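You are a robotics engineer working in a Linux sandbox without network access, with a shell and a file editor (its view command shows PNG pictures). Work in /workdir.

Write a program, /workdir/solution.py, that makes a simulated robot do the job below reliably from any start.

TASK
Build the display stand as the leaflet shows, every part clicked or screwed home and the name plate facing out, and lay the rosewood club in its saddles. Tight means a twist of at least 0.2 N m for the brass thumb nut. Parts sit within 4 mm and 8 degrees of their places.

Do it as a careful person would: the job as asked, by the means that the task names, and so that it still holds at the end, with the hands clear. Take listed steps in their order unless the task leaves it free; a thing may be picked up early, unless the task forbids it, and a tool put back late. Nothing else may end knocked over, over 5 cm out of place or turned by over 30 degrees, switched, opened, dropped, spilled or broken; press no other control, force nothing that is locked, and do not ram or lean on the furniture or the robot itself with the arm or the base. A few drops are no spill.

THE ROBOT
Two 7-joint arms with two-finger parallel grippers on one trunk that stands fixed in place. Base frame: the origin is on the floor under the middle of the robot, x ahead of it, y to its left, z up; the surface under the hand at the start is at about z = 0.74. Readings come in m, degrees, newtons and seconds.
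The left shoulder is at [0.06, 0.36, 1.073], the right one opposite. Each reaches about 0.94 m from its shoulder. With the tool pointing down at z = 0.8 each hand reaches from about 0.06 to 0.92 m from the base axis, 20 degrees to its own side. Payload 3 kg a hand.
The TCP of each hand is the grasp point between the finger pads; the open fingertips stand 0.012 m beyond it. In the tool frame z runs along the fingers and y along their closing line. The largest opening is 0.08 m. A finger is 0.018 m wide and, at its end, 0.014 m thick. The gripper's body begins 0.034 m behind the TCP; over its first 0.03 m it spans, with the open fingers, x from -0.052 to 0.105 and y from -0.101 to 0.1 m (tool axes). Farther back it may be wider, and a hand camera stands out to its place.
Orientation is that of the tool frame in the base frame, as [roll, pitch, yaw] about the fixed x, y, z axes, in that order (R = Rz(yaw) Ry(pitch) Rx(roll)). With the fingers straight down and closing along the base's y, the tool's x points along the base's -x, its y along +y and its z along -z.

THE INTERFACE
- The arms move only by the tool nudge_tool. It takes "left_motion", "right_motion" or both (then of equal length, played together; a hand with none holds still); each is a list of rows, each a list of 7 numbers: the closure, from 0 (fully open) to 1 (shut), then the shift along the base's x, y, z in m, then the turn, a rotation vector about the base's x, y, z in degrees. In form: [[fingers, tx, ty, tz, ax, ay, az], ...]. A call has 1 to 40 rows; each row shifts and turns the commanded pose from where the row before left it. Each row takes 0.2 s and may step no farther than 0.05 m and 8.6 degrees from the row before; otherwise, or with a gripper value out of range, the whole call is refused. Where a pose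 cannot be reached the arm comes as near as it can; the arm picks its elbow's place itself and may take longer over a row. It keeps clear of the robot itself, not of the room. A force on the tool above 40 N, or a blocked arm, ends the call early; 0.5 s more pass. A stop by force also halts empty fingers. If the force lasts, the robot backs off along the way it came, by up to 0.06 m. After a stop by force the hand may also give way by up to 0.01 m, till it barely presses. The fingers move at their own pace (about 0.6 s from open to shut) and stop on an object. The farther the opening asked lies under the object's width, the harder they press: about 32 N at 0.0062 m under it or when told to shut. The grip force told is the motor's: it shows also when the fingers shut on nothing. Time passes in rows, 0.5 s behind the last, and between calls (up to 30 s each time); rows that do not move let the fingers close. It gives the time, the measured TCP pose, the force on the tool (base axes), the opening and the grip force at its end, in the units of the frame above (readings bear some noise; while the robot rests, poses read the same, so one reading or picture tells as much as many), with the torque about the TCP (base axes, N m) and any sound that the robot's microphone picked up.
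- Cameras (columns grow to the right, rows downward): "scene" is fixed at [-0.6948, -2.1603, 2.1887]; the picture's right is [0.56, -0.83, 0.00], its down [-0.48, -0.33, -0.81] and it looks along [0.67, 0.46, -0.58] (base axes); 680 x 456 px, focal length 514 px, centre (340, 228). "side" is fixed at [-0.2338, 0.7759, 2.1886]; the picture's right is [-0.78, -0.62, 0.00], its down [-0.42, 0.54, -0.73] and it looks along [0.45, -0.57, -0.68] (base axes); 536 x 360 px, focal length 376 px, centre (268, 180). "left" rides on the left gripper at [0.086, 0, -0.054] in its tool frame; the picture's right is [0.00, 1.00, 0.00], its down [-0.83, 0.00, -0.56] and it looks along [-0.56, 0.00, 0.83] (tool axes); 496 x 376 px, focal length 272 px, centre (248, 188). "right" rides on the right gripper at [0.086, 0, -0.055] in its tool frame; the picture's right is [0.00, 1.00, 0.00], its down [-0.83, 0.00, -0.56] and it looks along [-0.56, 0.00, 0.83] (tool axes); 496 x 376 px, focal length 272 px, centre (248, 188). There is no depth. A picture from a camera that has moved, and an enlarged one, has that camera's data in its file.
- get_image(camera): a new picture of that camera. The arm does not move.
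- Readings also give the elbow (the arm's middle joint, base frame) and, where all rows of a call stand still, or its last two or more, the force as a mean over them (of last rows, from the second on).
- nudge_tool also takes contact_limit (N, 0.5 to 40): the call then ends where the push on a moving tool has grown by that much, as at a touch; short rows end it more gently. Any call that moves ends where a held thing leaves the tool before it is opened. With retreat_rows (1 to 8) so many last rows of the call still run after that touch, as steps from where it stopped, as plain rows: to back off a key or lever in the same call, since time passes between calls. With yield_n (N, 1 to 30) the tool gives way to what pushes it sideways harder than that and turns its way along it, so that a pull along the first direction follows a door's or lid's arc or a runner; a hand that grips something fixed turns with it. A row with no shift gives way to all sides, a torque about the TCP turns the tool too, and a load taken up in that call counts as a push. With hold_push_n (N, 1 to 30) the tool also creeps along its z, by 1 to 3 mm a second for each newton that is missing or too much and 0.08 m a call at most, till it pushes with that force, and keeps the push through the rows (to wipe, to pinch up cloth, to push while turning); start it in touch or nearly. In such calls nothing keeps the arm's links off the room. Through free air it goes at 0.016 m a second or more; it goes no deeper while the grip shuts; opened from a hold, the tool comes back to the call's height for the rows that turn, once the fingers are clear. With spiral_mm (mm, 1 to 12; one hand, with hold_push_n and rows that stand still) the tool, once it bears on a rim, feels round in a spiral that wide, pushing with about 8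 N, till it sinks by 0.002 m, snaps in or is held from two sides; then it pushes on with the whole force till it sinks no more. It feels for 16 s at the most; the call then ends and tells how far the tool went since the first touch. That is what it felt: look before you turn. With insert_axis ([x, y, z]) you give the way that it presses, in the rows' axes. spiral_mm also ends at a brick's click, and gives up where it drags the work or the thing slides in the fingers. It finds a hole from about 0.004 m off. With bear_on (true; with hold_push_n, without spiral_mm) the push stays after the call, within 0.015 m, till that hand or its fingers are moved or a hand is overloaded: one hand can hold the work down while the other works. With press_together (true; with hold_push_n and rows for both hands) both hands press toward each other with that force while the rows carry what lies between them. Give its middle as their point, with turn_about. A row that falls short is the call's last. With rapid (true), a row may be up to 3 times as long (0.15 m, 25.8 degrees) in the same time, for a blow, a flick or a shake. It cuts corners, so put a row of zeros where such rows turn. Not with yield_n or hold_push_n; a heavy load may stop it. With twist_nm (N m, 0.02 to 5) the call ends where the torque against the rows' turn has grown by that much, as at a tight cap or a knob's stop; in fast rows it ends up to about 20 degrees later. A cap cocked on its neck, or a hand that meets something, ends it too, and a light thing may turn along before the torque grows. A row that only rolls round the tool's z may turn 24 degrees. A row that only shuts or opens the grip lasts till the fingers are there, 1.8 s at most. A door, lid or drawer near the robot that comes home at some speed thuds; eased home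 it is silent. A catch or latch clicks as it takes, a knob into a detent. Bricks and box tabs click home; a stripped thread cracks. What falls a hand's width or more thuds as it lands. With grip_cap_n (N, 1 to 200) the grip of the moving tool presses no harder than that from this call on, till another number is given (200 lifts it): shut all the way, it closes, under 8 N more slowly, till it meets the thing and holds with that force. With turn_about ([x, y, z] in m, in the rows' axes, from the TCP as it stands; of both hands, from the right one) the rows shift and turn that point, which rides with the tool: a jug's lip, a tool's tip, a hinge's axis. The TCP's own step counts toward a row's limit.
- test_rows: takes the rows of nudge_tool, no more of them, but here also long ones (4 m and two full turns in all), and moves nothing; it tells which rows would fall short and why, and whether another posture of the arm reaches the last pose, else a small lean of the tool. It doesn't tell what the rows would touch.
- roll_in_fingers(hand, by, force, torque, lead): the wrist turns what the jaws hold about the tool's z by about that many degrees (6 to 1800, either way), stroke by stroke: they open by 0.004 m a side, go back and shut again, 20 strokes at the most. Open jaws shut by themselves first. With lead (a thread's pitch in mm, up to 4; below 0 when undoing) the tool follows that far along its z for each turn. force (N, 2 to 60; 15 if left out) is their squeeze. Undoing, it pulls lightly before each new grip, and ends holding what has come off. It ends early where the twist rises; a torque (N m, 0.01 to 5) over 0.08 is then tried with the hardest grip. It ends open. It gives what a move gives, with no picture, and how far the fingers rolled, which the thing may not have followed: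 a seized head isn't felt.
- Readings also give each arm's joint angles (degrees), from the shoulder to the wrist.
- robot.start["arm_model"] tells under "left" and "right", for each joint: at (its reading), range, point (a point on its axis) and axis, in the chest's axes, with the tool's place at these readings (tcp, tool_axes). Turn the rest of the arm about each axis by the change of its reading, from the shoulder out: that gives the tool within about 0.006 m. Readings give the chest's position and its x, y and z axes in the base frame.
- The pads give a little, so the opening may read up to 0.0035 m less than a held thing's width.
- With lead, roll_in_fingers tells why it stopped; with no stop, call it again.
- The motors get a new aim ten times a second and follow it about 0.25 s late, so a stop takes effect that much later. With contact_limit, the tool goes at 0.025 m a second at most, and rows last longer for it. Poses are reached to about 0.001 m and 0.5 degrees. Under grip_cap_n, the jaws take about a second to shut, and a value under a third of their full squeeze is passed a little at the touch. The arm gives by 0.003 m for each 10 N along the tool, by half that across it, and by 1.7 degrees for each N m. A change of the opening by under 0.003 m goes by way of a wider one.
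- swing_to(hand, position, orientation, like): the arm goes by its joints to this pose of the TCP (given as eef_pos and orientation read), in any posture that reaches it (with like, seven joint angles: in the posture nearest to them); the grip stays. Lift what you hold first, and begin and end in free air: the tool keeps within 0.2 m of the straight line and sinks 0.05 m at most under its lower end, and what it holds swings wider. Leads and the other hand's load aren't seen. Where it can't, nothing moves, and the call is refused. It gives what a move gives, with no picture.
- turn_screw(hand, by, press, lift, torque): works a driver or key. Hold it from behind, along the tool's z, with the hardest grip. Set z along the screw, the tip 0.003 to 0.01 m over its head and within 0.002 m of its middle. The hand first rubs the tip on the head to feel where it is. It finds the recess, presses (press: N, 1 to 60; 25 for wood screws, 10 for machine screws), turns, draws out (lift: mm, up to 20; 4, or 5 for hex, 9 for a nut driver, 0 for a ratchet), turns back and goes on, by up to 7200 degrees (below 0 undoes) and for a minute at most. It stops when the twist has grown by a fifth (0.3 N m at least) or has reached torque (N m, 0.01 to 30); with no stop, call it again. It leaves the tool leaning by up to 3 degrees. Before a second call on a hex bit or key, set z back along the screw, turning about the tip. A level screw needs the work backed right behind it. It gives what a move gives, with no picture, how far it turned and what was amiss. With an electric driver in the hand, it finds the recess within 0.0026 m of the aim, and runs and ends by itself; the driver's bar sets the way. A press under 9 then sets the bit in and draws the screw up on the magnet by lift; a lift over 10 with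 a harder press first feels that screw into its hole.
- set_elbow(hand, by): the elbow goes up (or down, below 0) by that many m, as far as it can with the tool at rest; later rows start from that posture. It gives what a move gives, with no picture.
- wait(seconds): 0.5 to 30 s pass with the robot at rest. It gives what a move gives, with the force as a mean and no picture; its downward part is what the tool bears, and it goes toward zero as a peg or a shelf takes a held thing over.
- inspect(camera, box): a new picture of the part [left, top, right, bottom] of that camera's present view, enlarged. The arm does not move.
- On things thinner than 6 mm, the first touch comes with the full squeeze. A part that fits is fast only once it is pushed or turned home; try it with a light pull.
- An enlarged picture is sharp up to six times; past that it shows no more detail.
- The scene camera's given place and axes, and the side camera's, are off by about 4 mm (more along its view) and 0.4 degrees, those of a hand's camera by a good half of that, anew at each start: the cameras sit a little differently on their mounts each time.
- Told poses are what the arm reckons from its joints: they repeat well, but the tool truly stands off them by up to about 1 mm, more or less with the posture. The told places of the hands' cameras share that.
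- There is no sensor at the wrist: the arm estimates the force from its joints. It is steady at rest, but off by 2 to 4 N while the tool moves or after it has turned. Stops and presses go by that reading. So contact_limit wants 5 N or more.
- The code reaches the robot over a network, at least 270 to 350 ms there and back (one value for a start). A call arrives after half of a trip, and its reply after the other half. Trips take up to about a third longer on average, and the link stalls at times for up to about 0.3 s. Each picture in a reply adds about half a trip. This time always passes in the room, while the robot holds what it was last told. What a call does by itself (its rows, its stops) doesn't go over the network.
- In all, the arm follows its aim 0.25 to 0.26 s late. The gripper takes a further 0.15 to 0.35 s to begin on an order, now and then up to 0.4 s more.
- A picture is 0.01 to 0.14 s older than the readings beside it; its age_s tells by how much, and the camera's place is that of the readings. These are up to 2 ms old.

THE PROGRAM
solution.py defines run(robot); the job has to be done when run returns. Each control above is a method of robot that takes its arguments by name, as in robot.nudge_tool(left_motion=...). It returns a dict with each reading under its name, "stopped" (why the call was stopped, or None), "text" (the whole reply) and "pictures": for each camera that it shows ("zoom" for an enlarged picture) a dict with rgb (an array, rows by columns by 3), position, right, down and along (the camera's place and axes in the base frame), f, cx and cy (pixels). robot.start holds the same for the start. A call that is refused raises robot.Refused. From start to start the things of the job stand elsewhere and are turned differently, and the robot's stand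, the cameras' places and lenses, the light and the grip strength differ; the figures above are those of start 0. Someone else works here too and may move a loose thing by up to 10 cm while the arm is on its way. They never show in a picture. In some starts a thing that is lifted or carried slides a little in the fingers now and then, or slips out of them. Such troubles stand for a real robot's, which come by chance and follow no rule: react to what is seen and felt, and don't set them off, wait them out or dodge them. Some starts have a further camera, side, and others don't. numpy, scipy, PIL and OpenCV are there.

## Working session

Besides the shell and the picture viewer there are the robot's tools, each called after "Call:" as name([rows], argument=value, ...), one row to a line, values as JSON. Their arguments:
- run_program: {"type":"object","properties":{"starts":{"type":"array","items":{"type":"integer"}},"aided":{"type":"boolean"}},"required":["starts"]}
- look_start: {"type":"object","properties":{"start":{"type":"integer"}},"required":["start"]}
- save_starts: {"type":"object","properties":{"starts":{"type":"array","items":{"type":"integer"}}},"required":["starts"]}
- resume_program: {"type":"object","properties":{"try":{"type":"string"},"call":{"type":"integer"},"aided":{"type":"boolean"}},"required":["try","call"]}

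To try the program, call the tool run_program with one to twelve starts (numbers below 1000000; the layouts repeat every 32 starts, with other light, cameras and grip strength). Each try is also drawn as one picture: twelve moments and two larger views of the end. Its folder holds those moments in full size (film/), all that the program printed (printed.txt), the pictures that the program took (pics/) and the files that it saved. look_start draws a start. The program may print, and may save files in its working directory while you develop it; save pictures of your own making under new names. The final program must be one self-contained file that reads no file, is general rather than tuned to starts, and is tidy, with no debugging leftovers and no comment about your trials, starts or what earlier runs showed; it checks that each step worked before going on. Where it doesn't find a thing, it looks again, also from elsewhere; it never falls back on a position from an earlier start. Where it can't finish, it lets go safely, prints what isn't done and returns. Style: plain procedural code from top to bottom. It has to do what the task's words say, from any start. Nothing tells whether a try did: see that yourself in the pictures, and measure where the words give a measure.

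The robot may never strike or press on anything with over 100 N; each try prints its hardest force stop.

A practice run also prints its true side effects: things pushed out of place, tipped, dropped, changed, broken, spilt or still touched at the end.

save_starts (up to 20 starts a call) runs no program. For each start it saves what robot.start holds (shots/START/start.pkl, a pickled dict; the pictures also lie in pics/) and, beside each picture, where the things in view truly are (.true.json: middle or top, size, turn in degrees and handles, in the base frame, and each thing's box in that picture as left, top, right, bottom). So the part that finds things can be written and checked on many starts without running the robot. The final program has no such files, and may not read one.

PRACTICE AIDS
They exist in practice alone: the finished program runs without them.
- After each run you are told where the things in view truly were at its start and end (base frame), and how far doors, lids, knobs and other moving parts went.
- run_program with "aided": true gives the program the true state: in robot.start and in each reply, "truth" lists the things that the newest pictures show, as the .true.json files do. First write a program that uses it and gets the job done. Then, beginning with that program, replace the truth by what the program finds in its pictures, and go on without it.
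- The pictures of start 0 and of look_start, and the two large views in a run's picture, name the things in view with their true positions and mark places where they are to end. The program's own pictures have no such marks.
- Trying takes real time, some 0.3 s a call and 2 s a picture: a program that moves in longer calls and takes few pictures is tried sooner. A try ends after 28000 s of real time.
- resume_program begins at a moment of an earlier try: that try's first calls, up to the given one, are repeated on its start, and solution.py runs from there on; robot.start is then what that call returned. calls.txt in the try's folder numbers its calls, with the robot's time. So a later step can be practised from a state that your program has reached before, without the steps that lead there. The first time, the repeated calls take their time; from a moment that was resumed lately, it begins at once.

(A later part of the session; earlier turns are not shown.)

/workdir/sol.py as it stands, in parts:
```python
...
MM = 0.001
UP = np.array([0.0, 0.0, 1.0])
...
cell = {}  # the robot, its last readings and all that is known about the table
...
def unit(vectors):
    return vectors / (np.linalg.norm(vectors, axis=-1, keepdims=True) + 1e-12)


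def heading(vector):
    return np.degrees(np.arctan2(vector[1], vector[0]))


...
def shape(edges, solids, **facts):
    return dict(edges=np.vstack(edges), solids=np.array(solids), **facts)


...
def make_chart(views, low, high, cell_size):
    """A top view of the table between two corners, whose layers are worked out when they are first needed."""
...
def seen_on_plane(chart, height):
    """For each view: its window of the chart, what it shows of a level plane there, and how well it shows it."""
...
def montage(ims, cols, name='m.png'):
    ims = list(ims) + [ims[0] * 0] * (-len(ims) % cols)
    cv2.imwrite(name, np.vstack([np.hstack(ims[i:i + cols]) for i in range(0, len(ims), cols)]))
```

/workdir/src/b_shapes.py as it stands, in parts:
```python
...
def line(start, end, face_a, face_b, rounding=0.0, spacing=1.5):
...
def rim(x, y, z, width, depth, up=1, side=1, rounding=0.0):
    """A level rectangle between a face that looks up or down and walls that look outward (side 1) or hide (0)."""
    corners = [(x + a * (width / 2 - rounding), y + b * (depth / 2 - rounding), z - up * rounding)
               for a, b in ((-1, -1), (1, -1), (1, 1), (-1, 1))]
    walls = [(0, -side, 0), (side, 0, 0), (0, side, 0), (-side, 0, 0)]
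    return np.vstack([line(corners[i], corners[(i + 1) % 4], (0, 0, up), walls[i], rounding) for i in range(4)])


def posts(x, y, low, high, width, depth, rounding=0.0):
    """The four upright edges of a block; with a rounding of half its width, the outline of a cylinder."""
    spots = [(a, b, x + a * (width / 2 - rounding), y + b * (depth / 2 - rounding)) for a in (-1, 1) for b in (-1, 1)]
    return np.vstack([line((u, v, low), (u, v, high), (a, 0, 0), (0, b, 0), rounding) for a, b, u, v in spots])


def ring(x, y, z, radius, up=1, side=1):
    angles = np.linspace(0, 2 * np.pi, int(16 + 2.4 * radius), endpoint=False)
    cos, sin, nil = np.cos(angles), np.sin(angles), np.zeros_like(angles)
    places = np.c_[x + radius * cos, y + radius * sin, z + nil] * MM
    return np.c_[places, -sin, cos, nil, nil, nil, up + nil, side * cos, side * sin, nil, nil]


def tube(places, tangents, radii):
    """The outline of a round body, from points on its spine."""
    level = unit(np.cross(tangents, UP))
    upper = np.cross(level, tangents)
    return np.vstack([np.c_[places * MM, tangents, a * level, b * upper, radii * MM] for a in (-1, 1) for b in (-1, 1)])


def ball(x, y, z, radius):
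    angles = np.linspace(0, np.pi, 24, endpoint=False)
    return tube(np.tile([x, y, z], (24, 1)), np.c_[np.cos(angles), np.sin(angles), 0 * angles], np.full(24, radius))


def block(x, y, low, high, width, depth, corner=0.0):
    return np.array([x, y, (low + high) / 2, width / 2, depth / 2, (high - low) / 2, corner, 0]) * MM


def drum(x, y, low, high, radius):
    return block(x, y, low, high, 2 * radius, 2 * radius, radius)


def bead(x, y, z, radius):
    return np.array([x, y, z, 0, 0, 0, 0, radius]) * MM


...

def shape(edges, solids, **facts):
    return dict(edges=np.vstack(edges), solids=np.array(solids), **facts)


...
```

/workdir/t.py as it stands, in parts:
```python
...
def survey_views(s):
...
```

```bash
cd /workdir; for r in 009 010; do awk '/STEP 5/,/STEP 8/' runs/${r}_start31/printed.txt | cut -c1-330; echo ======; done | head -90; ls runs; ls pics | head
```

```text
STEP 5 token
    305.3 nudge r {} [ 543.6 -198.  1001.1] F [ 1.8 -1.5 -0.6] gap 38.9 0.1 | right hand out of reach, approached as far as the arm can: row 5 (row 5: joint 2, 7 at its end (1 is at the shoulder); short by 0.008 m and 6.0 degrees) right joints allow a turn about the tool's z of: [0.0, -330.0] stops so far: 2, the hardest at 40 N
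    308.6 nudge l {} [393.1 302.9 795.7] F [0.3 0.4 0.8] gap 50.1 0.0 | left joints allow a turn about the tool's z of: [270.0, -160.0] stops so far: 2, the hardest at 40 N
    311.3 nudge l {'contact_limit': 8} [392.2 302.2 766. ] F [ 0.4 -0.4  0.9] gap 50.1 0.0 | left joints allow a turn about the tool's z of: [270.0, -160.0] stops so far: 2, the hardest at 40 N
    313.3 nudge l {} [392.2 302.2 766. ] F [-0.3  0.1  0.4] gap 34.7 43.8 | left joints allow a turn about the tool's z of: [270.0, -160.0] stops so far: 2, the hardest at 40 N
gap 0.0347
    319.5 nudge l {} [521.1 -21.3 870. ] F [-1.1 -0.7  0. ] gap 34.7 43.5 | left hand out of reach, approached as far as the arm can: row 13 (row 13: the arm would meet the other arm; short by 0.028 m and 0.0 degrees) left joints allow a turn about the tool's z of: [290.0, 0.0] stops so far: 2, the hardest at 40 N
seat z 0.7855
    322.0 nudge l {} [531.7 -47.3 794. ] F [-0.8  0.3  0.3] gap 34.7 43.9 | left joints allow a turn about the tool's z of: [290.0, -60.0] stops so far: 2, the hardest at 40 N
    325.7 nudge l {'hold_push_n': 15, 'spiral_mm': 3} [531.5 -47.7 785.9] F [-1.  -0.3  0.7] gap 34.7 43.7 | left joints allow a turn about the tool's z of: [290.0, -60.0] the left tool went since the first touch: [-0.0008, 0.0006, -0.0078] stops so far: 2, the hardest at 40 N stopped in row 3 (left hand): it sank and bears agai
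left to go [-0.5  0.3  0.4]
    327.6 nudge l {} [531.5 -47.8 785.9] F [-1.1 -0.5 -0.3] gap 47.6 0.0 | left joints allow a turn about the tool's z of: [290.0, -60.0] stops so far: 2, the hardest at 40 N
    329.3 nudge l {} [531.5 -47.6 815.1] F [-0.7  0.3  0.1] gap 47.6 0.1 | left joints allow a turn about the tool's z of: [290.0, -50.0] stops so far: 2, the hardest at 40 N
[('walnut plinth', [0.519, -0.049, 0.764], -90.0, 0, [0.74, 0.788]), ('wooden token', [0.532, -0.048, 0.775], -90.0, 0, [0.764, 0.786])]
    331.2 nudge l {} [531.8 -47.5 857.7] F [-1.  -1.7 -0.1] gap 47.6 0.0 | left hand out of reach, approached as far as the arm can: row 2 (row 2: the arm would meet the other arm; short by 0.021 m and 0.0 degrees) left joints allow a turn about the tool's z of: [290.0, 0.0] stops so far: 2, the hardest at 40 N
STEP 6 plate
    334.4 nudge l {} [368.5 254.1 878. ] F [-0.2 -0.5  3.5] gap 19.6 0.1 | left hand out of reach, approached as far as the arm can: row 11 (row 11: the arm would meet the robot's body; short by 0.021 m and 5.0 degrees) left joints allow a turn about the tool's z of: [0.0, -170.0] stops so far: 2, the hardest at 40 N
    341.1 nudge l {'contact_limit': 8} [343.6 301.8 778.6] F [-0.4  2.  -0.3] gap 19.6 0.0 | left joints allow a turn about the tool's z of: [80.0, -250.0] stops so far: 2, the hardest at 40 N
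    342.7 nudge l {} [343.2 302.  778.5] F [-1.7  1.2  0.5] gap 5.3 44.1 | left joints allow a turn about the tool's z of: [80.0, -250.0] stops so far: 2, the hardest at 40 N
gap 0.0053
    346.6 nudge l {} [397.4 160.4 870.5] F [-0.8  2.3 -1.2] gap 5.6 43.6 | left hand out of reach, approached as far as the arm can: row 8 (row 8: the arm would meet the other arm; short by 0.036 m and 0.0 degrees) left joints allow a turn about the tool's z of: [140.0, 0.0] stops so far: 2, the hardest at 40 N
seat z 0.788
    351.0 nudge l {} [475.7 -46.8 798.6] F [-2.   2.3  1.2] gap 5.6 44.3 | left joints allow a turn about the tool's z of: [200.0, -60.0] stops so far: 2, the hardest at 40 N
    356.9 nudge l {'hold_push_n': 15, 'spiral_mm': 3} [475.2 -49.3 786.7] F [-0.1  0.6 -0.1] gap 5.3 43.7 | left joints allow a turn about the tool's z of: [200.0, -70.0] the left tool went since the first touch: [-0.0003, -0.0017, -0.0116] stops so far: 2, the hardest at 40 N stopped in row 3 (left hand): it sank and bears agai
left to go [-0.8 -1.3 -1.3]
    358.8 nudge l {} [475.2 -49.4 786.7] F [-0.3  0.5 -0.8] gap 18.5 0.1 | left joints allow a turn about the tool's z of: [200.0, -70.0] stops so far: 2, the hardest at 40 N
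    360.5 nudge l {} [475.7 -49.3 816.1] F [-0.4  1.6 -1.7] gap 18.5 0.1 | left joints allow a turn about the tool's z of: [200.0, -20.0] stops so far: 2, the hardest at 40 N
[('walnut plinth', [0.519, -0.049, 0.764], -90.0, 0, [0.74, 0.788]), ('name plate', [0.475, -0.049, 0.772], -90.0, 0, [0.752, 0.792])]
    362.8 nudge l {} [475.7 -49.9 847.9] F [ 0.6  1.3 -1.6] gap 18.5 0.1 | left hand out of reach, approached as far as the arm can: row 2 (row 2: the arm would meet the other arm; short by 0.032 m and 0.0 degrees) left joints allow a turn about the tool's z of: [200.0, 0.0] stops so far: 2, the hardest at 40 N
======
STEP 5 token
    533.4 nudge l  [392.2 301.7 805.9] F [ 0.1 -0.7  0.9] gap 45.9 | left_mean force: [0.42, -0.47, 0.76] right_mean force: [-0.31, -1.21, 0.59]
    536.3 nudge l contac=8 [392.2 302.4 765.5] F [0.7 0.5 0.8] gap 45.9 | 
    538.2 nudge l  [392.2 302.  765.6] F [0.1 0.4 0.2] gap 34.7 | left_mean force: [0.49, 0.5, 0.04] right_mean force: [-0.24, -1.03, 0.92]
gap 0.0347
    542.7 nudge l  [525.4 -52.8 801.7] F [-0.9  0.7 -0.1] gap 34.7 | left_mean force: [-0.95, 0.39, -0.36] right_mean force: [-0.12, -1.55, 1.47]
    545.4 nudge l contac=6 [525.6 -52.7 792.8] F [0.4 0.  0.1] gap 34.7 | stopped in row 4 (left hand): TOUCH
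    left to go [-0.4  0.3  7.3]
    548.1 nudge l hold_p=8 spiral=3 [525.7 -52.4 785.7] F [0.4 0.8 3.6] gap 34.7 | left_mean force: [-0.23, 2.12, 6.6] right_mean force: [0.45, -1.54, 1.45] the left tool went since the first touch: [-0.0001, 0.0, -0.0066] stopped in row 3 (left hand): it sank and bears again, or is held from two sides
    left to go [-0.3  0.6  0.2]
    550.5 nudge l hold_p=10 [526.  -52.5 785.6] F [-1.6  2.7  8.7] gap 34.7 | left_mean force: [-1.64, 2.5, 9.1] right_mean force: [0.21, -1.4, 1.54]
    left to go [0.  0.5 0.1]
    553.0 nudge l hold_p=18 [526.1 -52.6 785.5] F [-5.1  6.2 19. ] gap 34.7 | left_mean force: [-4.66, 5.77, 17.47] right_mean force: [0.01, -1.34, 1.47]
    left to go [0.1 0.4 0. ]
    555.4 nudge l hold_p=28 [526.3 -52.6 785.4] F [-8.9  9.8 29.1] gap 34.7 | left_mean force: [-7.19, 8.73, 26.99] right_mean force: [0.25, -1.29, 1.33]
    left to go [ 0.3  0.4 -0.1]
    557.1 nudge l  [526.3 -52.5 785.4] F [-5.6  8.4 25.6] gap 34.7 | left_mean force: [-5.83, 8.32, 25.5] right_mean force: [0.34, -0.76, 1.53]
    pull [-5.6  8.4 25.6]
    left to go [ 0.3  0.5 -0.1]
    560.5 nudge l  [526.  -52.5 785.4] F [ 1.9 -0.2  1.5] gap 47.6 | left_mean force: [1.98, -0.16, 1.83] right_mean force: [0.35, -0.71, 1.06]
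    562.2 nudge l  [525.6 -52.3 807.7] F [ 1.2  1.4 -0.1] gap 47.6 | left_mean force: [1.22, 1.62, -0.07] right_mean force: [0.28, -1.21, 1.07]
[('walnut plinth', [0.514, -0.053, 0.764], -90.0, 0, [0.74, 0.788]), ('wooden token', [0.527, -0.053, 0.775], -90.0, 0, [0.764, 0.786])]
STEP 6 plate
    568.6 nudge l  [343.2 301.4 817.7] F [0.4 0.  3.1] gap 15.7 | left_mean force: [0.3, 0.06, 2.87] right_mean force: [-0.64, -1.07, 0.54]
    570.7 nudge l contac=8 [343.3 301.2 810.3] F [ 0.2  1.1 -0.2] gap 15.7 | left hand out of reach, approached as far as the arm can: row 2 (row 2: joint 4 at its end (1 is at the shoulder); short by 0.008 m and 0.0 degrees)
    572.2 nudge l  [343.2 301.3 810.3] F [ 0.3  1.  -0.3] gap 0.0 | left_mean force: [0.36, 1.07, -0.2] right_mean force: [-0.35, -0.44, 0.95]
gap 0.0
    576.8 nudge l  [469.6 -52.6 805.2] F [-0.7  0.3  0.7] gap 0.0 | left_mean force: [-0.54, 0.49, 0.17] right_mean force: [-0.24, -0.76, 1.05]
    580.1 nudge l contac=6 [469.8 -52.3 782.1] F [ 0.   0.1 -0.7] gap 0.0 | 
    left to go [-0.2  0.7 -5.9]
    582.5 nudge l hold_p=10 [469.6 -52.5 776.3] F [-3.7  2.2  9.8] gap 0.0 | left_mean force: [-2.99, 1.85, 8.39] right_mean force: [0.24, -0.68, 0.58]
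    left to go [ -0.4   0.5 -11.7]
    585.0 nudge l hold_p=18 [469.6 -52.6 776.3] F [-6.3  4.4 19.5] gap 0.0 | left_mean force: [-5.87, 4.06, 17.8] right_mean force: [0.22, -0.6, 0.23]
    left to go [ -0.4   0.4 -11.7]
    587.4 nudge l hold_p=28 [469.7 -52.6 776.3] F [-9.1  7.2 29. ] gap 0.0 | left_mean force: [-8.74, 6.71, 27.63] right_mean force: [0.28, -0.56, 0.4]
    left to go [ -0.3   0.4 -11.7]
    589.1 nudge l  [470.4 -52.3 776.3] F [-4.3  5.4 25.1] gap 0.0 | left_mean force: [-4.34, 5.44, 25.12] right_mean force: [0.33, -0.78, 1.17]
    pull [-4.3  5.4 25.1]
    left to go [  0.4   0.7 -11.7]
    592.4 nudge l  [470.8 -52.2 776.4] F [ 0.7 -0.9 -1.3] gap 17.9 | left_mean force: [0.59, -1.02, -0.79] right_mean force: [0.3, -0.62, 1.6]
    594.1 nudge l  [470.  -52.6 799.6] F [ 0.9  0.8 -1.1] gap 17.9 | left_mean force: [0.74, 0.66, -1.01] right_mean force: [0.18, -0.52, 1.38]
[('walnut plinth', [0.514, -0.053, 0.764], -90.0, 0, [0.74, 0.788]), ('name plate', [0.343, 0.302, 0.764], -90.0, 0, [0.744, 0.784])]
STEP 7 concho
    602.8 nudge r  [ 308.1 -430.1  936.3] F [ 0.6 -1.8  1.6] gap 38.1 | right hand out of reach, approached as far as the arm can: row 5 (row 5: the arm would meet the robot's body; short by 0.034 m and 0.0 degrees)
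    604.4 nudge r contac=8 [ 308.  -430.2  936.3] F [0.1 0.  0. ] gap 38.1 | right hand out of reach, approached as far as the arm can: row 1 (row 1: the arm would meet the robot's body; short by 0.01 m and 0.0 degrees)
    606.0 nudge r  [ 308.  -430.2  936.4] F [0.1 0.  0. ] gap 0.0 | left_mean force: [1.48, -0.72, -4.02] right_mean force: [0.08, -0.01, -0.06]
gap 0.0
    607.0 nudge r  [ 308.  -430.2  936.4] F [ 0.1  0.  -0.1] gap 0.0 | right hand out of reach, approached as far as the arm can: row 1 (row 1: the arm would meet the robot's body; short by 0.034 m and 0.0 degrees)
    611.2 nudge r contac=6 [ 308.  -430.2  936.4] F [0.  0.2 0.1] gap 0.0 | right hand out of reach, approached as far as the arm can: row 1 (row 1: the arm would meet the robot's body; short by 0.004 m and 0.0 degrees)
    left to go [-164.  -267.2  159.7]
    624.0 nudge r hold_p=8 spiral=3 [ 308.  -430.2  936.4] F [0.  0.4 0.2] gap 0.0 | left_mean force: [1.29, -0.41, -4.08] right_mean force: [0.05, 0.28, 0.09] right hand out of reach, approached as far as the arm can: row 1, 2, 3 (row 1: the arm would meet the robot's body; short by 0.0 m and 0.0 degrees)
    left to go [-164.  -267.2  159.7]
    625.1 nudge r hold_p=10 [ 308.  -430.2  936.4] F [0.  0.4 0.1] gap 0.0 | right hand out of reach, approached as far as the arm can: row 1 (row 1: the arm would meet the robot's body; short by 0.0 m and 0.0 degrees)
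    left to go [-164.  -267.2  159.7]
    626.2 nudge r hold_p=18 [ 308.  -430.2  936.4] F [-0.2  0.4  0.1] gap 0.0 | right hand out of reach, approached as far as the arm can: row 1 (row 1: the arm would meet the robot's body; short by 0.0 m and 0.0 degrees)
    left to go [-164.  -267.2  159.7]
    627.2 nudge r hold_p=28 [ 308.  -430.2  936.4] F [-0.1  0.5  0.2] gap 0.0 | right hand out of reach, approached as far as the arm can: row 1 (row 1: the arm would meet the robot's body; short by 0.0 m and 0.0 degrees)
    left to go [-164.  -267.2  159.7]
    628.9 nudge r  [ 307.9 -430.3  937.8] F [-0.4  0.7 -0.1] gap 0.0 | left_mean force: [1.64, -0.67, -3.92] right_mean force: [-0.43, 0.74, -0.1]
    pull [-0.4  0.7 -0.1]
003_start0
004_start0
005_start0
006_start31
007_start31
008_start31
009_start31
010_start31
011_start32
011_start33
011_start34
011_start35
011_start36
011_start37
011_start38
011_start39
011_start40
011_start41
011_start42
011_start43
```

```bash
cd /workdir; python - <<'E'
from t import *
cell['table']=0.74
ims=[]
for s in (34,38):
    views,T=survey_views(s)
    for t in T:
        if 'tray' in t['kind']:
            p=t['pose']; c=p[:2,3]
            chart=make_chart(views,c-(0.175,0.1),c+(0.175,0.1),0.0005)
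            tot=np.zeros((*chart['grid'].shape[:2],3));w=np.zeros(tot.shape[:2])+1e-30
            for win,top,wt in seen_on_plane(chart,0.754): wt=(wt/20).astype(float)**8; tot[win]+=top*wt[...,None]; w[win]+=wt
            im=np.clip(tot/w[...,None]*1.4,0,255).astype(np.uint8)[:,:,::-1].transpose(1,0,2)[::-1,::-1].copy()[:700,:400]
            for X in range(-80,81,20): cv2.putText(im,f'|{X}',(200+2*X-2,12),0,0.35,(0,255,0))
            for Y in range(-160,161,20): cv2.putText(im,f'_{Y}',(0,350-2*Y),0,0.35,(0,255,0))
            ims.append(im); print(s,t['kind'],heading(p[:3,0]))
montage(ims,4)
E
```

```text
34 brass tray -89.99999999999999
34 pillar tray -89.99999999999999
38 brass tray -89.99999999999999
38 pillar tray -89.99999999999999
```

View /workdir/m.png

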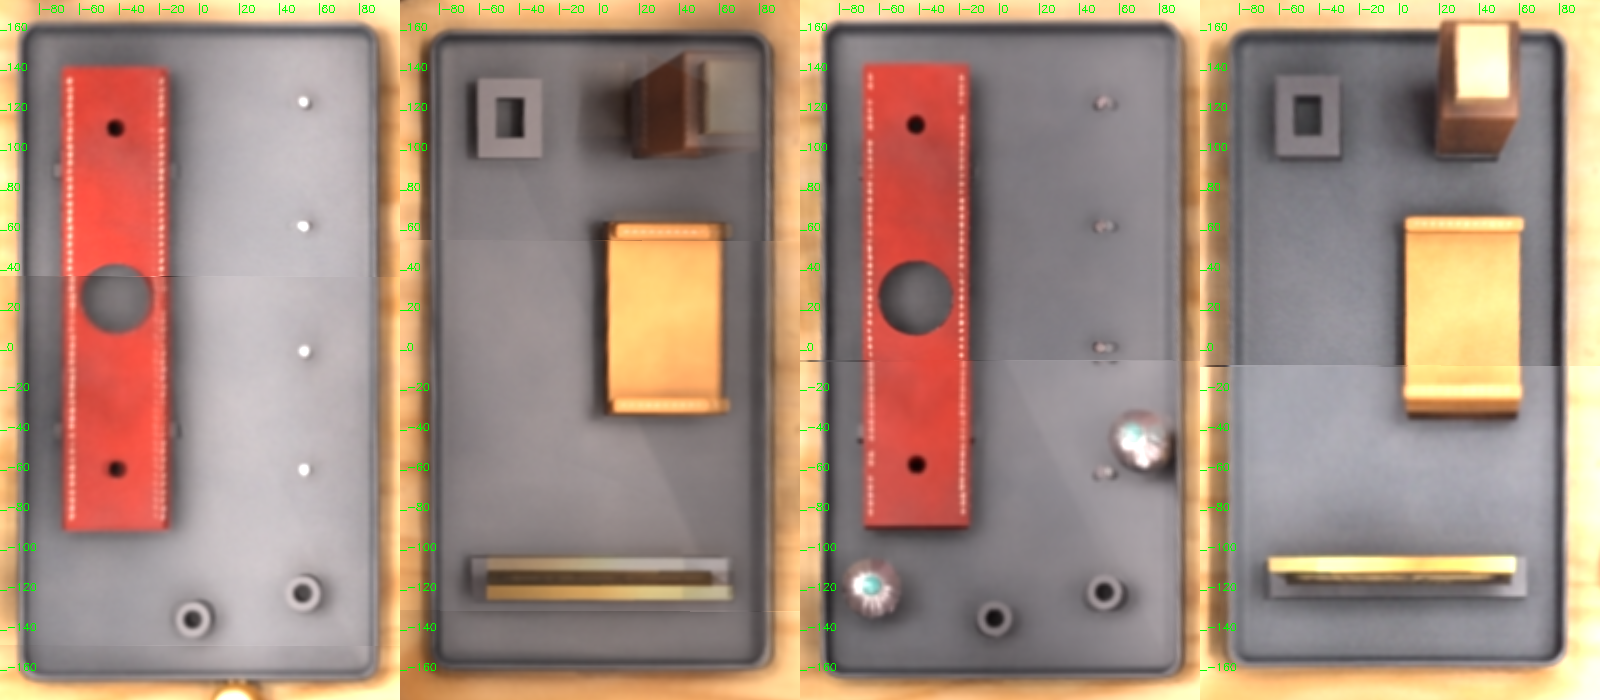

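```bash
cd /workdir; python - <<'E'
import re
s=open('src/b_shapes.py').read()
head=s[:s.index('def shape(')]
tail='''def spots(xs, ys, zs):
    return np.array(list(itertools.product(xs, ys, zs)), float) * MM


def round_spots(radius, z):
    return ring(0, 0, z, radius)[::3, :3]


def skin(low, high, spacing):
    """Points all over the faces of a box."""
    points = spots(*(np.linspace(a, b, int(np.ceil((b - a) / spacing)) + 1) for a, b in zip(low, high)))
    return points[((points == points.min(0)) | (points == points.max(0))).any(1)]


def shape(edges, solids, stuff, marks, period, **facts):
    """marks are points that show the colour of its stuff; period is the least turn that leaves it the same."""
    solids = np.array(solids)
    extent = solids[:, 3:6] + solids[:, 7:]
    bounds = np.array([(solids[:, :3] - extent).min(0), (solids[:, :3] + extent).max(0)])
    return dict(edges=np.vstack(edges), solids=solids, bounds=bounds, stuff=stuff, marks=marks, period=period, **facts)


def plinth_shape():
    edges = [rim(0, 0, 0, 458, 128), rim(0, 0, -24, 470, 140, -1), rim(0, -44, 0, 111.2, 7.2, 1, 0),
             rim(-175, 12, 0, 12.8, 18.8, 1, 0), rim(175, 12, 0, 20.8, 28.8, 1, 0)]
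    solids = [block(0, 0, -24, 0, 458, 128), block(0, 0, -24, -12, 470, 140)]
    for side in (-1, 1):
        edges += [ring(110 * side, -42, 0, 4.4, 1, 0), ring(85 * side, 12, 24.2, 2.95),
                  posts(85 * side, 12, 1, 16, 8, 8, 4)]
        solids += [drum(85 * side, 12, 0, 24, 3.7)]
    return shape(edges, solids, 'walnut', spots((-210, -140, 140, 210), (-50, 0, 50), (0,)), 360, floors=(24,))


def leaflet_shape():
    edges = [line((-210, -96, 3), (210, -96, 3), (0, -0.9, 0.45), UP)]
    edges += [line((x, -96, 3), (x, -86, 22.5), (0, -0.9, 0.45), UP) for x in (-210, 210)]
    edges += [line((x, -86, 1), (x, 0, 1), UP, UP) for x in (-210, 210)]
    solids = [block(0, 0.255 * (z + 12), z, z + 12, 418, 192 - 0.51 * (z + 12)) for z in range(0, 264, 12)]
    return shape(edges, solids, 'paper', spots(range(-200, 201, 25), (-93,), (9,)), 360, floors=(0,))


def tray_shape(width, depth, edges, fittings):
    walls = [block(a * (width - 3) / 2, 0, 0, 12, 3, depth) for a in (-1, 1)]
    walls += [block(0, a * (depth - 3) / 2, 0, 12, width, 3) for a in (-1, 1)]
    return shape([rim(0, 0, 12, width, depth), rim(0, 0, 0, width, depth, -1)] + edges,
                 [block(0, 0, 0, 4, width, depth)] + walls + fittings,
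                 'plastic', spots((-70, 0, 70), (-145, -80, -20, 40, 90, 148), (4,)), 360, floors=(0,))


def brass_tray_shape():
    sockets = (-3, -135), (52, -122)
    fittings = [drum(52, y, 0, 18, 3) for y in (124, 62, 0, -60)] + [drum(x, y, 0, 15, 9) for x, y in sockets]
    fittings += [block(-42, y, 0, 11, 64, 8) for y in (-41, 89)]
    return tray_shape(180, 330, [ring(x, y, 15, r) for x, y in sockets for r in (4.6, 9)], fittings)


def pillar_tray_shape():
    fittings = [(-45, 116, 32, 39), (42, 116, 40, 49), (0, -115, 130, 20)]
    return tray_shape(170, 320, [rim(x, y, 16, width, depth) for x, y, width, depth in fittings],
                      [block(x, y, 0, 16, width, depth) for x, y, width, depth in fittings])


def pillar_shape(width, depth, tenon_width, tenon_depth):
    edges = [rim(0, 0, 74, tenon_width - 2.4, tenon_depth - 2.4), rim(0, 0, 73, tenon_width, tenon_depth),
             posts(0, 0, 67, 73, tenon_width, tenon_depth), rim(0, 0, 66.5, tenon_width, tenon_depth, 1, 0),
             rim(0, 0, 66.5, width, depth, 1, 1, 2), posts(0, 0, 14, 64, width, depth, 2),
             rim(0, 0, 11.5, width, depth, -1, 1, 2), posts(0, 0, 1, 11.5, tenon_width, tenon_depth)]
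    solids = [block(0, 0, 12, 66, width - 0.6, depth - 0.6, 2), block(0, 0, 0, 73, tenon_width, tenon_depth)]
    marks = np.vstack([spots((-width / 2, width / 2), (0,), (25, 50)), spots((0,), (-depth / 2, depth / 2), (25, 50))])
    return shape(edges, solids, 'walnut', marks, 180, widths={0: depth, 90: width}, handles=[(0, 0, 55), (0, 0, 64)])


def saddle_shape(width, depth):
    edges = [rim(0, 0, 10, width, depth, 0), posts(0, 0, 0, 10, width, depth), rim(0, 0, 0, width, depth, -1),
             rim(0, 0, 14, width, depth, 1, 1, 1)]
    solids = [block(0, 0, 0, 13.5, width - 0.6, depth - 0.6)]
    for y in (3.5 - depth / 2, depth / 2 - 3.5):
        edges += [rim(0, y, 25, width, 7, 1, 1, 2), posts(0, y, 15, 23, width, 7, 2)]
        solids += [block(0, y, 13, 24.4, width - 0.6, 6.4)]
    marks = spots((-width / 4, width / 4), (-depth / 5, 0, depth / 5), (14,))
    widths = {0: depth, 90: width} if depth < 70 else {90: width}
    return shape(edges, solids, 'tan leather', marks, 180, widths=widths, handles=[(0, 0, 13), (0, 0, 17)])


def club_shape():
    knots = np.array([[-238, 9, 13, 11.7], [-200, 9.2, 13.2, 10.7], [-150, 9.6, 13.4, 10.9], [-75, 11, 13.9, 11.6],
                      [0, 14.1, 14.5, 12.5], [60, 17.6, 15.2, 13.8], [110, 21.6, 16, 15.5], [150, 23, 18.1, 18.8],
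                      [185, 23.1, 21.2, 22], [210, 20.3, 25.7, 22.5]])
    spline, stations = CubicSpline(knots[:, 0], knots), np.linspace(-238, 205, 45)
    spine = spline(stations)
    edges = [tube(spine[:, :3], unit(spline(stations, 1)[:, :3]), spine[:, 3]), ball(217.5, -12.6, 34.3, 33.1)]
    solids = [bead(*point) for point in spine] + [bead(217.5, -12.6, 34.3, 33.1)]
    marks = (spine[:, :3] + spine[:, 3:] * UP)[::3] * MM
    return shape(edges, solids, 'rosewood', marks, 360, floors=(0,), widths={0: 34, 180: 34}, handles=[(95, 20.4, 16)])


SHAPES = {
    'plinth': plinth_shape(),
    'leaflet': leaflet_shape(),
    'brass tray': brass_tray_shape(),
    'pillar tray': pillar_tray_shape(),
    'club': club_shape(),
    'panel': shape([rim(0, 0, 8, 230, 52), rim(0, 0, 0, 230, 52, -1), ring(0, 0, 8, 18.5, 1, 0),
                    ring(-85, 0, 8, 4.4, 1, 0), ring(85, 0, 8, 4.4, 1, 0)], [block(0, 0, 0, 8, 230, 52)],
                   'red leather', spots((-105, -60, -35, 35, 60, 105), (-12, 12), (8,)), 180, floors=(0, 11),
                   widths={0: 52}, handles=[(0, 0, 13.5), (35, 0, 13.5), (-35, 0, 13.5)]),
    'plate': shape([rim(0, 0, 40, 110, 6), posts(0, 0, 12, 40, 110, 6)], [block(0, 0, 0, 40, 110, 6)],
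                   'brass', spots(range(-50, 51, 10), (0,), (40,)), 180, widths={0: 6, 180: 6},
                   handles=[(x, 0, z) for z in (34, 43) for x in (0, -35, 35)]),
    'washer': shape([ring(0, 0, 8, 18), ring(0, 0, 9, 5, 1, 0), ring(0, 0, 0, 18, -1), posts(0, 0, 0, 8, 36, 36, 18)],
                    [drum(0, 0, 0, 8, 18)], 'silver', round_spots(11, 8.7), 0, widths={0: 36}, handles=[(0, 0, 12.7)]),
    'nut': shape([ring(0, 0, 13, 13.5), ring(0, 0, 0, 13.5, -1), posts(0, 0, 0, 13, 27, 27, 13.5)],
                 [drum(0, 0, 0, 13, 13.3), drum(0, 0, 13, 16, 6)], 'brass', round_spots(8, 16), 0,
                 widths={0: 27}, handles=[(0, 0, 14)]),
    'token': shape([ring(0, 0, 22, 17), ring(0, 0, 21, 18), ring(0, 0, 1, 18, -1), posts(0, 0, 1, 21, 36, 36, 18)],
                   [drum(0, 0, 0, 21, 18)], 'pale wood', round_spots(15, 22), 0, widths={0: 36}, handles=[(0, 0, 21.5)]),
    'concho': shape([ring(0, 0, 17.5, 14), ring(0, 0, 8, 14, -1), posts(0, 0, 8, 17.5, 28, 28, 14), ring(0, 0, 25, 4.65)],
                    [drum(0, 0, 0, 8, 4), drum(0, 0, 8, 17.5, 14), drum(0, 0, 17, 20.5, 10), drum(0, 0, 17, 25, 4.6)],
                    'turquoise', round_spots(1.5, 26.5), 0, widths={0: 28}, handles=[(0, 0, 22.7)]),
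    'slim pillar': pillar_shape(24, 30, 12, 18),
    'stout pillar': pillar_shape(32, 40, 20, 28),
    'small saddle': saddle_shape(30, 58),
    'large saddle': saddle_shape(56, 96),
}

# The range of each stuff's colour: red less green and green less blue, as shares of their sum, and brightness.
COLOURS = {
    'walnut': ((0.05, 0.26), (0.0, 0.16), (30, 170)),
    'paper': ((-0.03, 0.07), (-0.04, 0.06), (110, 255)),
    'plastic': ((-0.04, 0.06), (-0.06, 0.05), (30, 170)),
    'rosewood': ((0.08, 0.40), (-0.02, 0.12), (30, 170)),
    'red leather': ((0.22, 0.55), (-0.03, 0.12), (40, 190)),
    'brass': ((0.01, 0.21), (0.08, 0.26), (70, 240)),
    'silver': ((-0.02, 0.09), (-0.05, 0.04), (90, 255)),
    'pale wood': ((0.01, 0.15), (0.03, 0.13), (80, 245)),
    'turquoise': ((-0.22, -0.05), (-0.04, 0.07), (90, 245)),
    'tan leather': ((0.06, 0.19), (0.08, 0.18), (90, 220)),
}

# The leaflet's steps: the part, where its foot ends up (mm from the middle of the plinth's top, x to the right
# and y to the back), and how far above that it first meets its stud, hole or tenon.
STEPS = [
    ('panel', (0, 12, 0), 24.5),
    ('washer', (85, 12, 8), 16.5), ('washer', (-85, 12, 8), 16.5),
    ('nut', (85, 12, 17), 8.7), ('nut', (-85, 12, 17), 8.7),
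    ('token', (0, 12, 0), 8),
    ('plate', (0, -44, -12), 12),
    ('concho', (110, -42, -10), 10), ('concho', (-110, -42, -10), 10),
    ('slim pillar', (-175, 12, -11.5), 11.5), ('stout pillar', (175, 12, -11.5), 11.5),
    ('small saddle', (-175, 12, 55), 7.5), ('large saddle', (175, 12, 55), 7.5),
    ('club', (-23.5, 8.5, 68), 11),
]
'''
open('src/b_shapes.py','w').write(head+tail)
E
grep -n "STEP 7" -A14 runs/009_start31/printed.txt | cut -c1-200 | tail -12;  grep -n "STEP 8" -A22 runs/010_start31/printed.txt | cut -c1-220 | tail -20
```

```text
189-    642.4 nudge r  [ 426.9 -540.6  765.2] F [1.4 2.2 0.6] gap 26.3 | left_mean force: [-0.23, -2.09, -3.46] right_mean force: [1.46, 2.04, 0.81]
190-gap 0.0263
191-    648.0 nudge r  [471.8  57.7 792.3] F [ 1.4  0.7 -1.3] gap 26.3 | left_mean force: [-0.33, -0.85, -2.69] right_mean force: [1.59, 0.75, -1.28]
192-    650.5 nudge r contac=6 [472.1  57.7 788.8] F [0.2 0.5 0.5] gap 26.3 | stopped in row 3 (right hand): TOUCH
193-    left to go [ 0.1  0.7 12.1]
194-    655.4 nudge r hold_p=8 spiral=3 [471.1  56.3 779.1] F [-1.1  2.3  1.8] gap 26.3 | left_mean force: [0.34, -0.65, -1.61] right_mean force: [-0.9, 0.48, 6.46] the right tool went since the first touch: [-0.0009, -0
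195-    left to go [-0.9 -0.7  2.4]
196-    657.8 nudge r hold_p=10 [471.1  56.2 779.1] F [-1.6 -0.4  9. ] gap 26.3 | left_mean force: [-0.22, -0.55, -2.08] right_mean force: [-1.79, -0.66, 9.1]
197-    left to go [-0.9 -0.8  2.4]
198-    660.2 nudge r hold_p=18 [471.1  56.2 779.1] F [-3.7 -2.7 18.2] gap 26.3 | left_mean force: [0.43, 0.31, -2.52] right_mean force: [-3.2, -3.19, 17.46]
199-    left to go [-0.9 -0.8  2.4]
200-    662.7 nudge r hold_p=28 [471.1  56.2 779.1] F [-5.2 -6.4 27.9] gap 26.3 | left_mean force: [0.55, 0.43, -2.82] right_mean force: [-5.0, -6.86, 26.91]
201-    left to go [-0.9 -0.8  2.4]
202-    664.4 nudge r  [471.1  56.2 779.2] F [-5.9 -7.6 23. ] gap 26.0 | left_mean force: [-0.49, 0.71, -3.51] right_mean force: [-5.6, -6.34, 22.43]
203-    pull [-5.9 -7.6 23. ]
204-    left to go [-0.9 -0.8  2.5]
205-    667.7 nudge r  [471.1  56.2 779.2] F [-1.3  0.5  1.2] gap 40.0 | left_mean force: [-0.4, -0.02, -3.39] right_mean force: [-1.34, 0.53, 1.39]
206-    669.3 nudge r  [470.9  55.7 801.1] F [-1.3  0.6  0.6] gap 40.0 | left_mean force: [0.11, -0.16, -3.27] right_mean force: [-1.11, 0.34, 0.79]
207-[('walnut plinth', [0.514, -0.053, 0.764], -90.0, 0, [0.74, 0.788]), ('silver concho', [0.272, -0.421, 0.753], -144.0, 0, [0.74, 0.767]), ('silver concho', [0.472, 0.056, 0.768], -85.0, 0, [0.754, 0.781])]
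208-STEP 9 slim pillar
```

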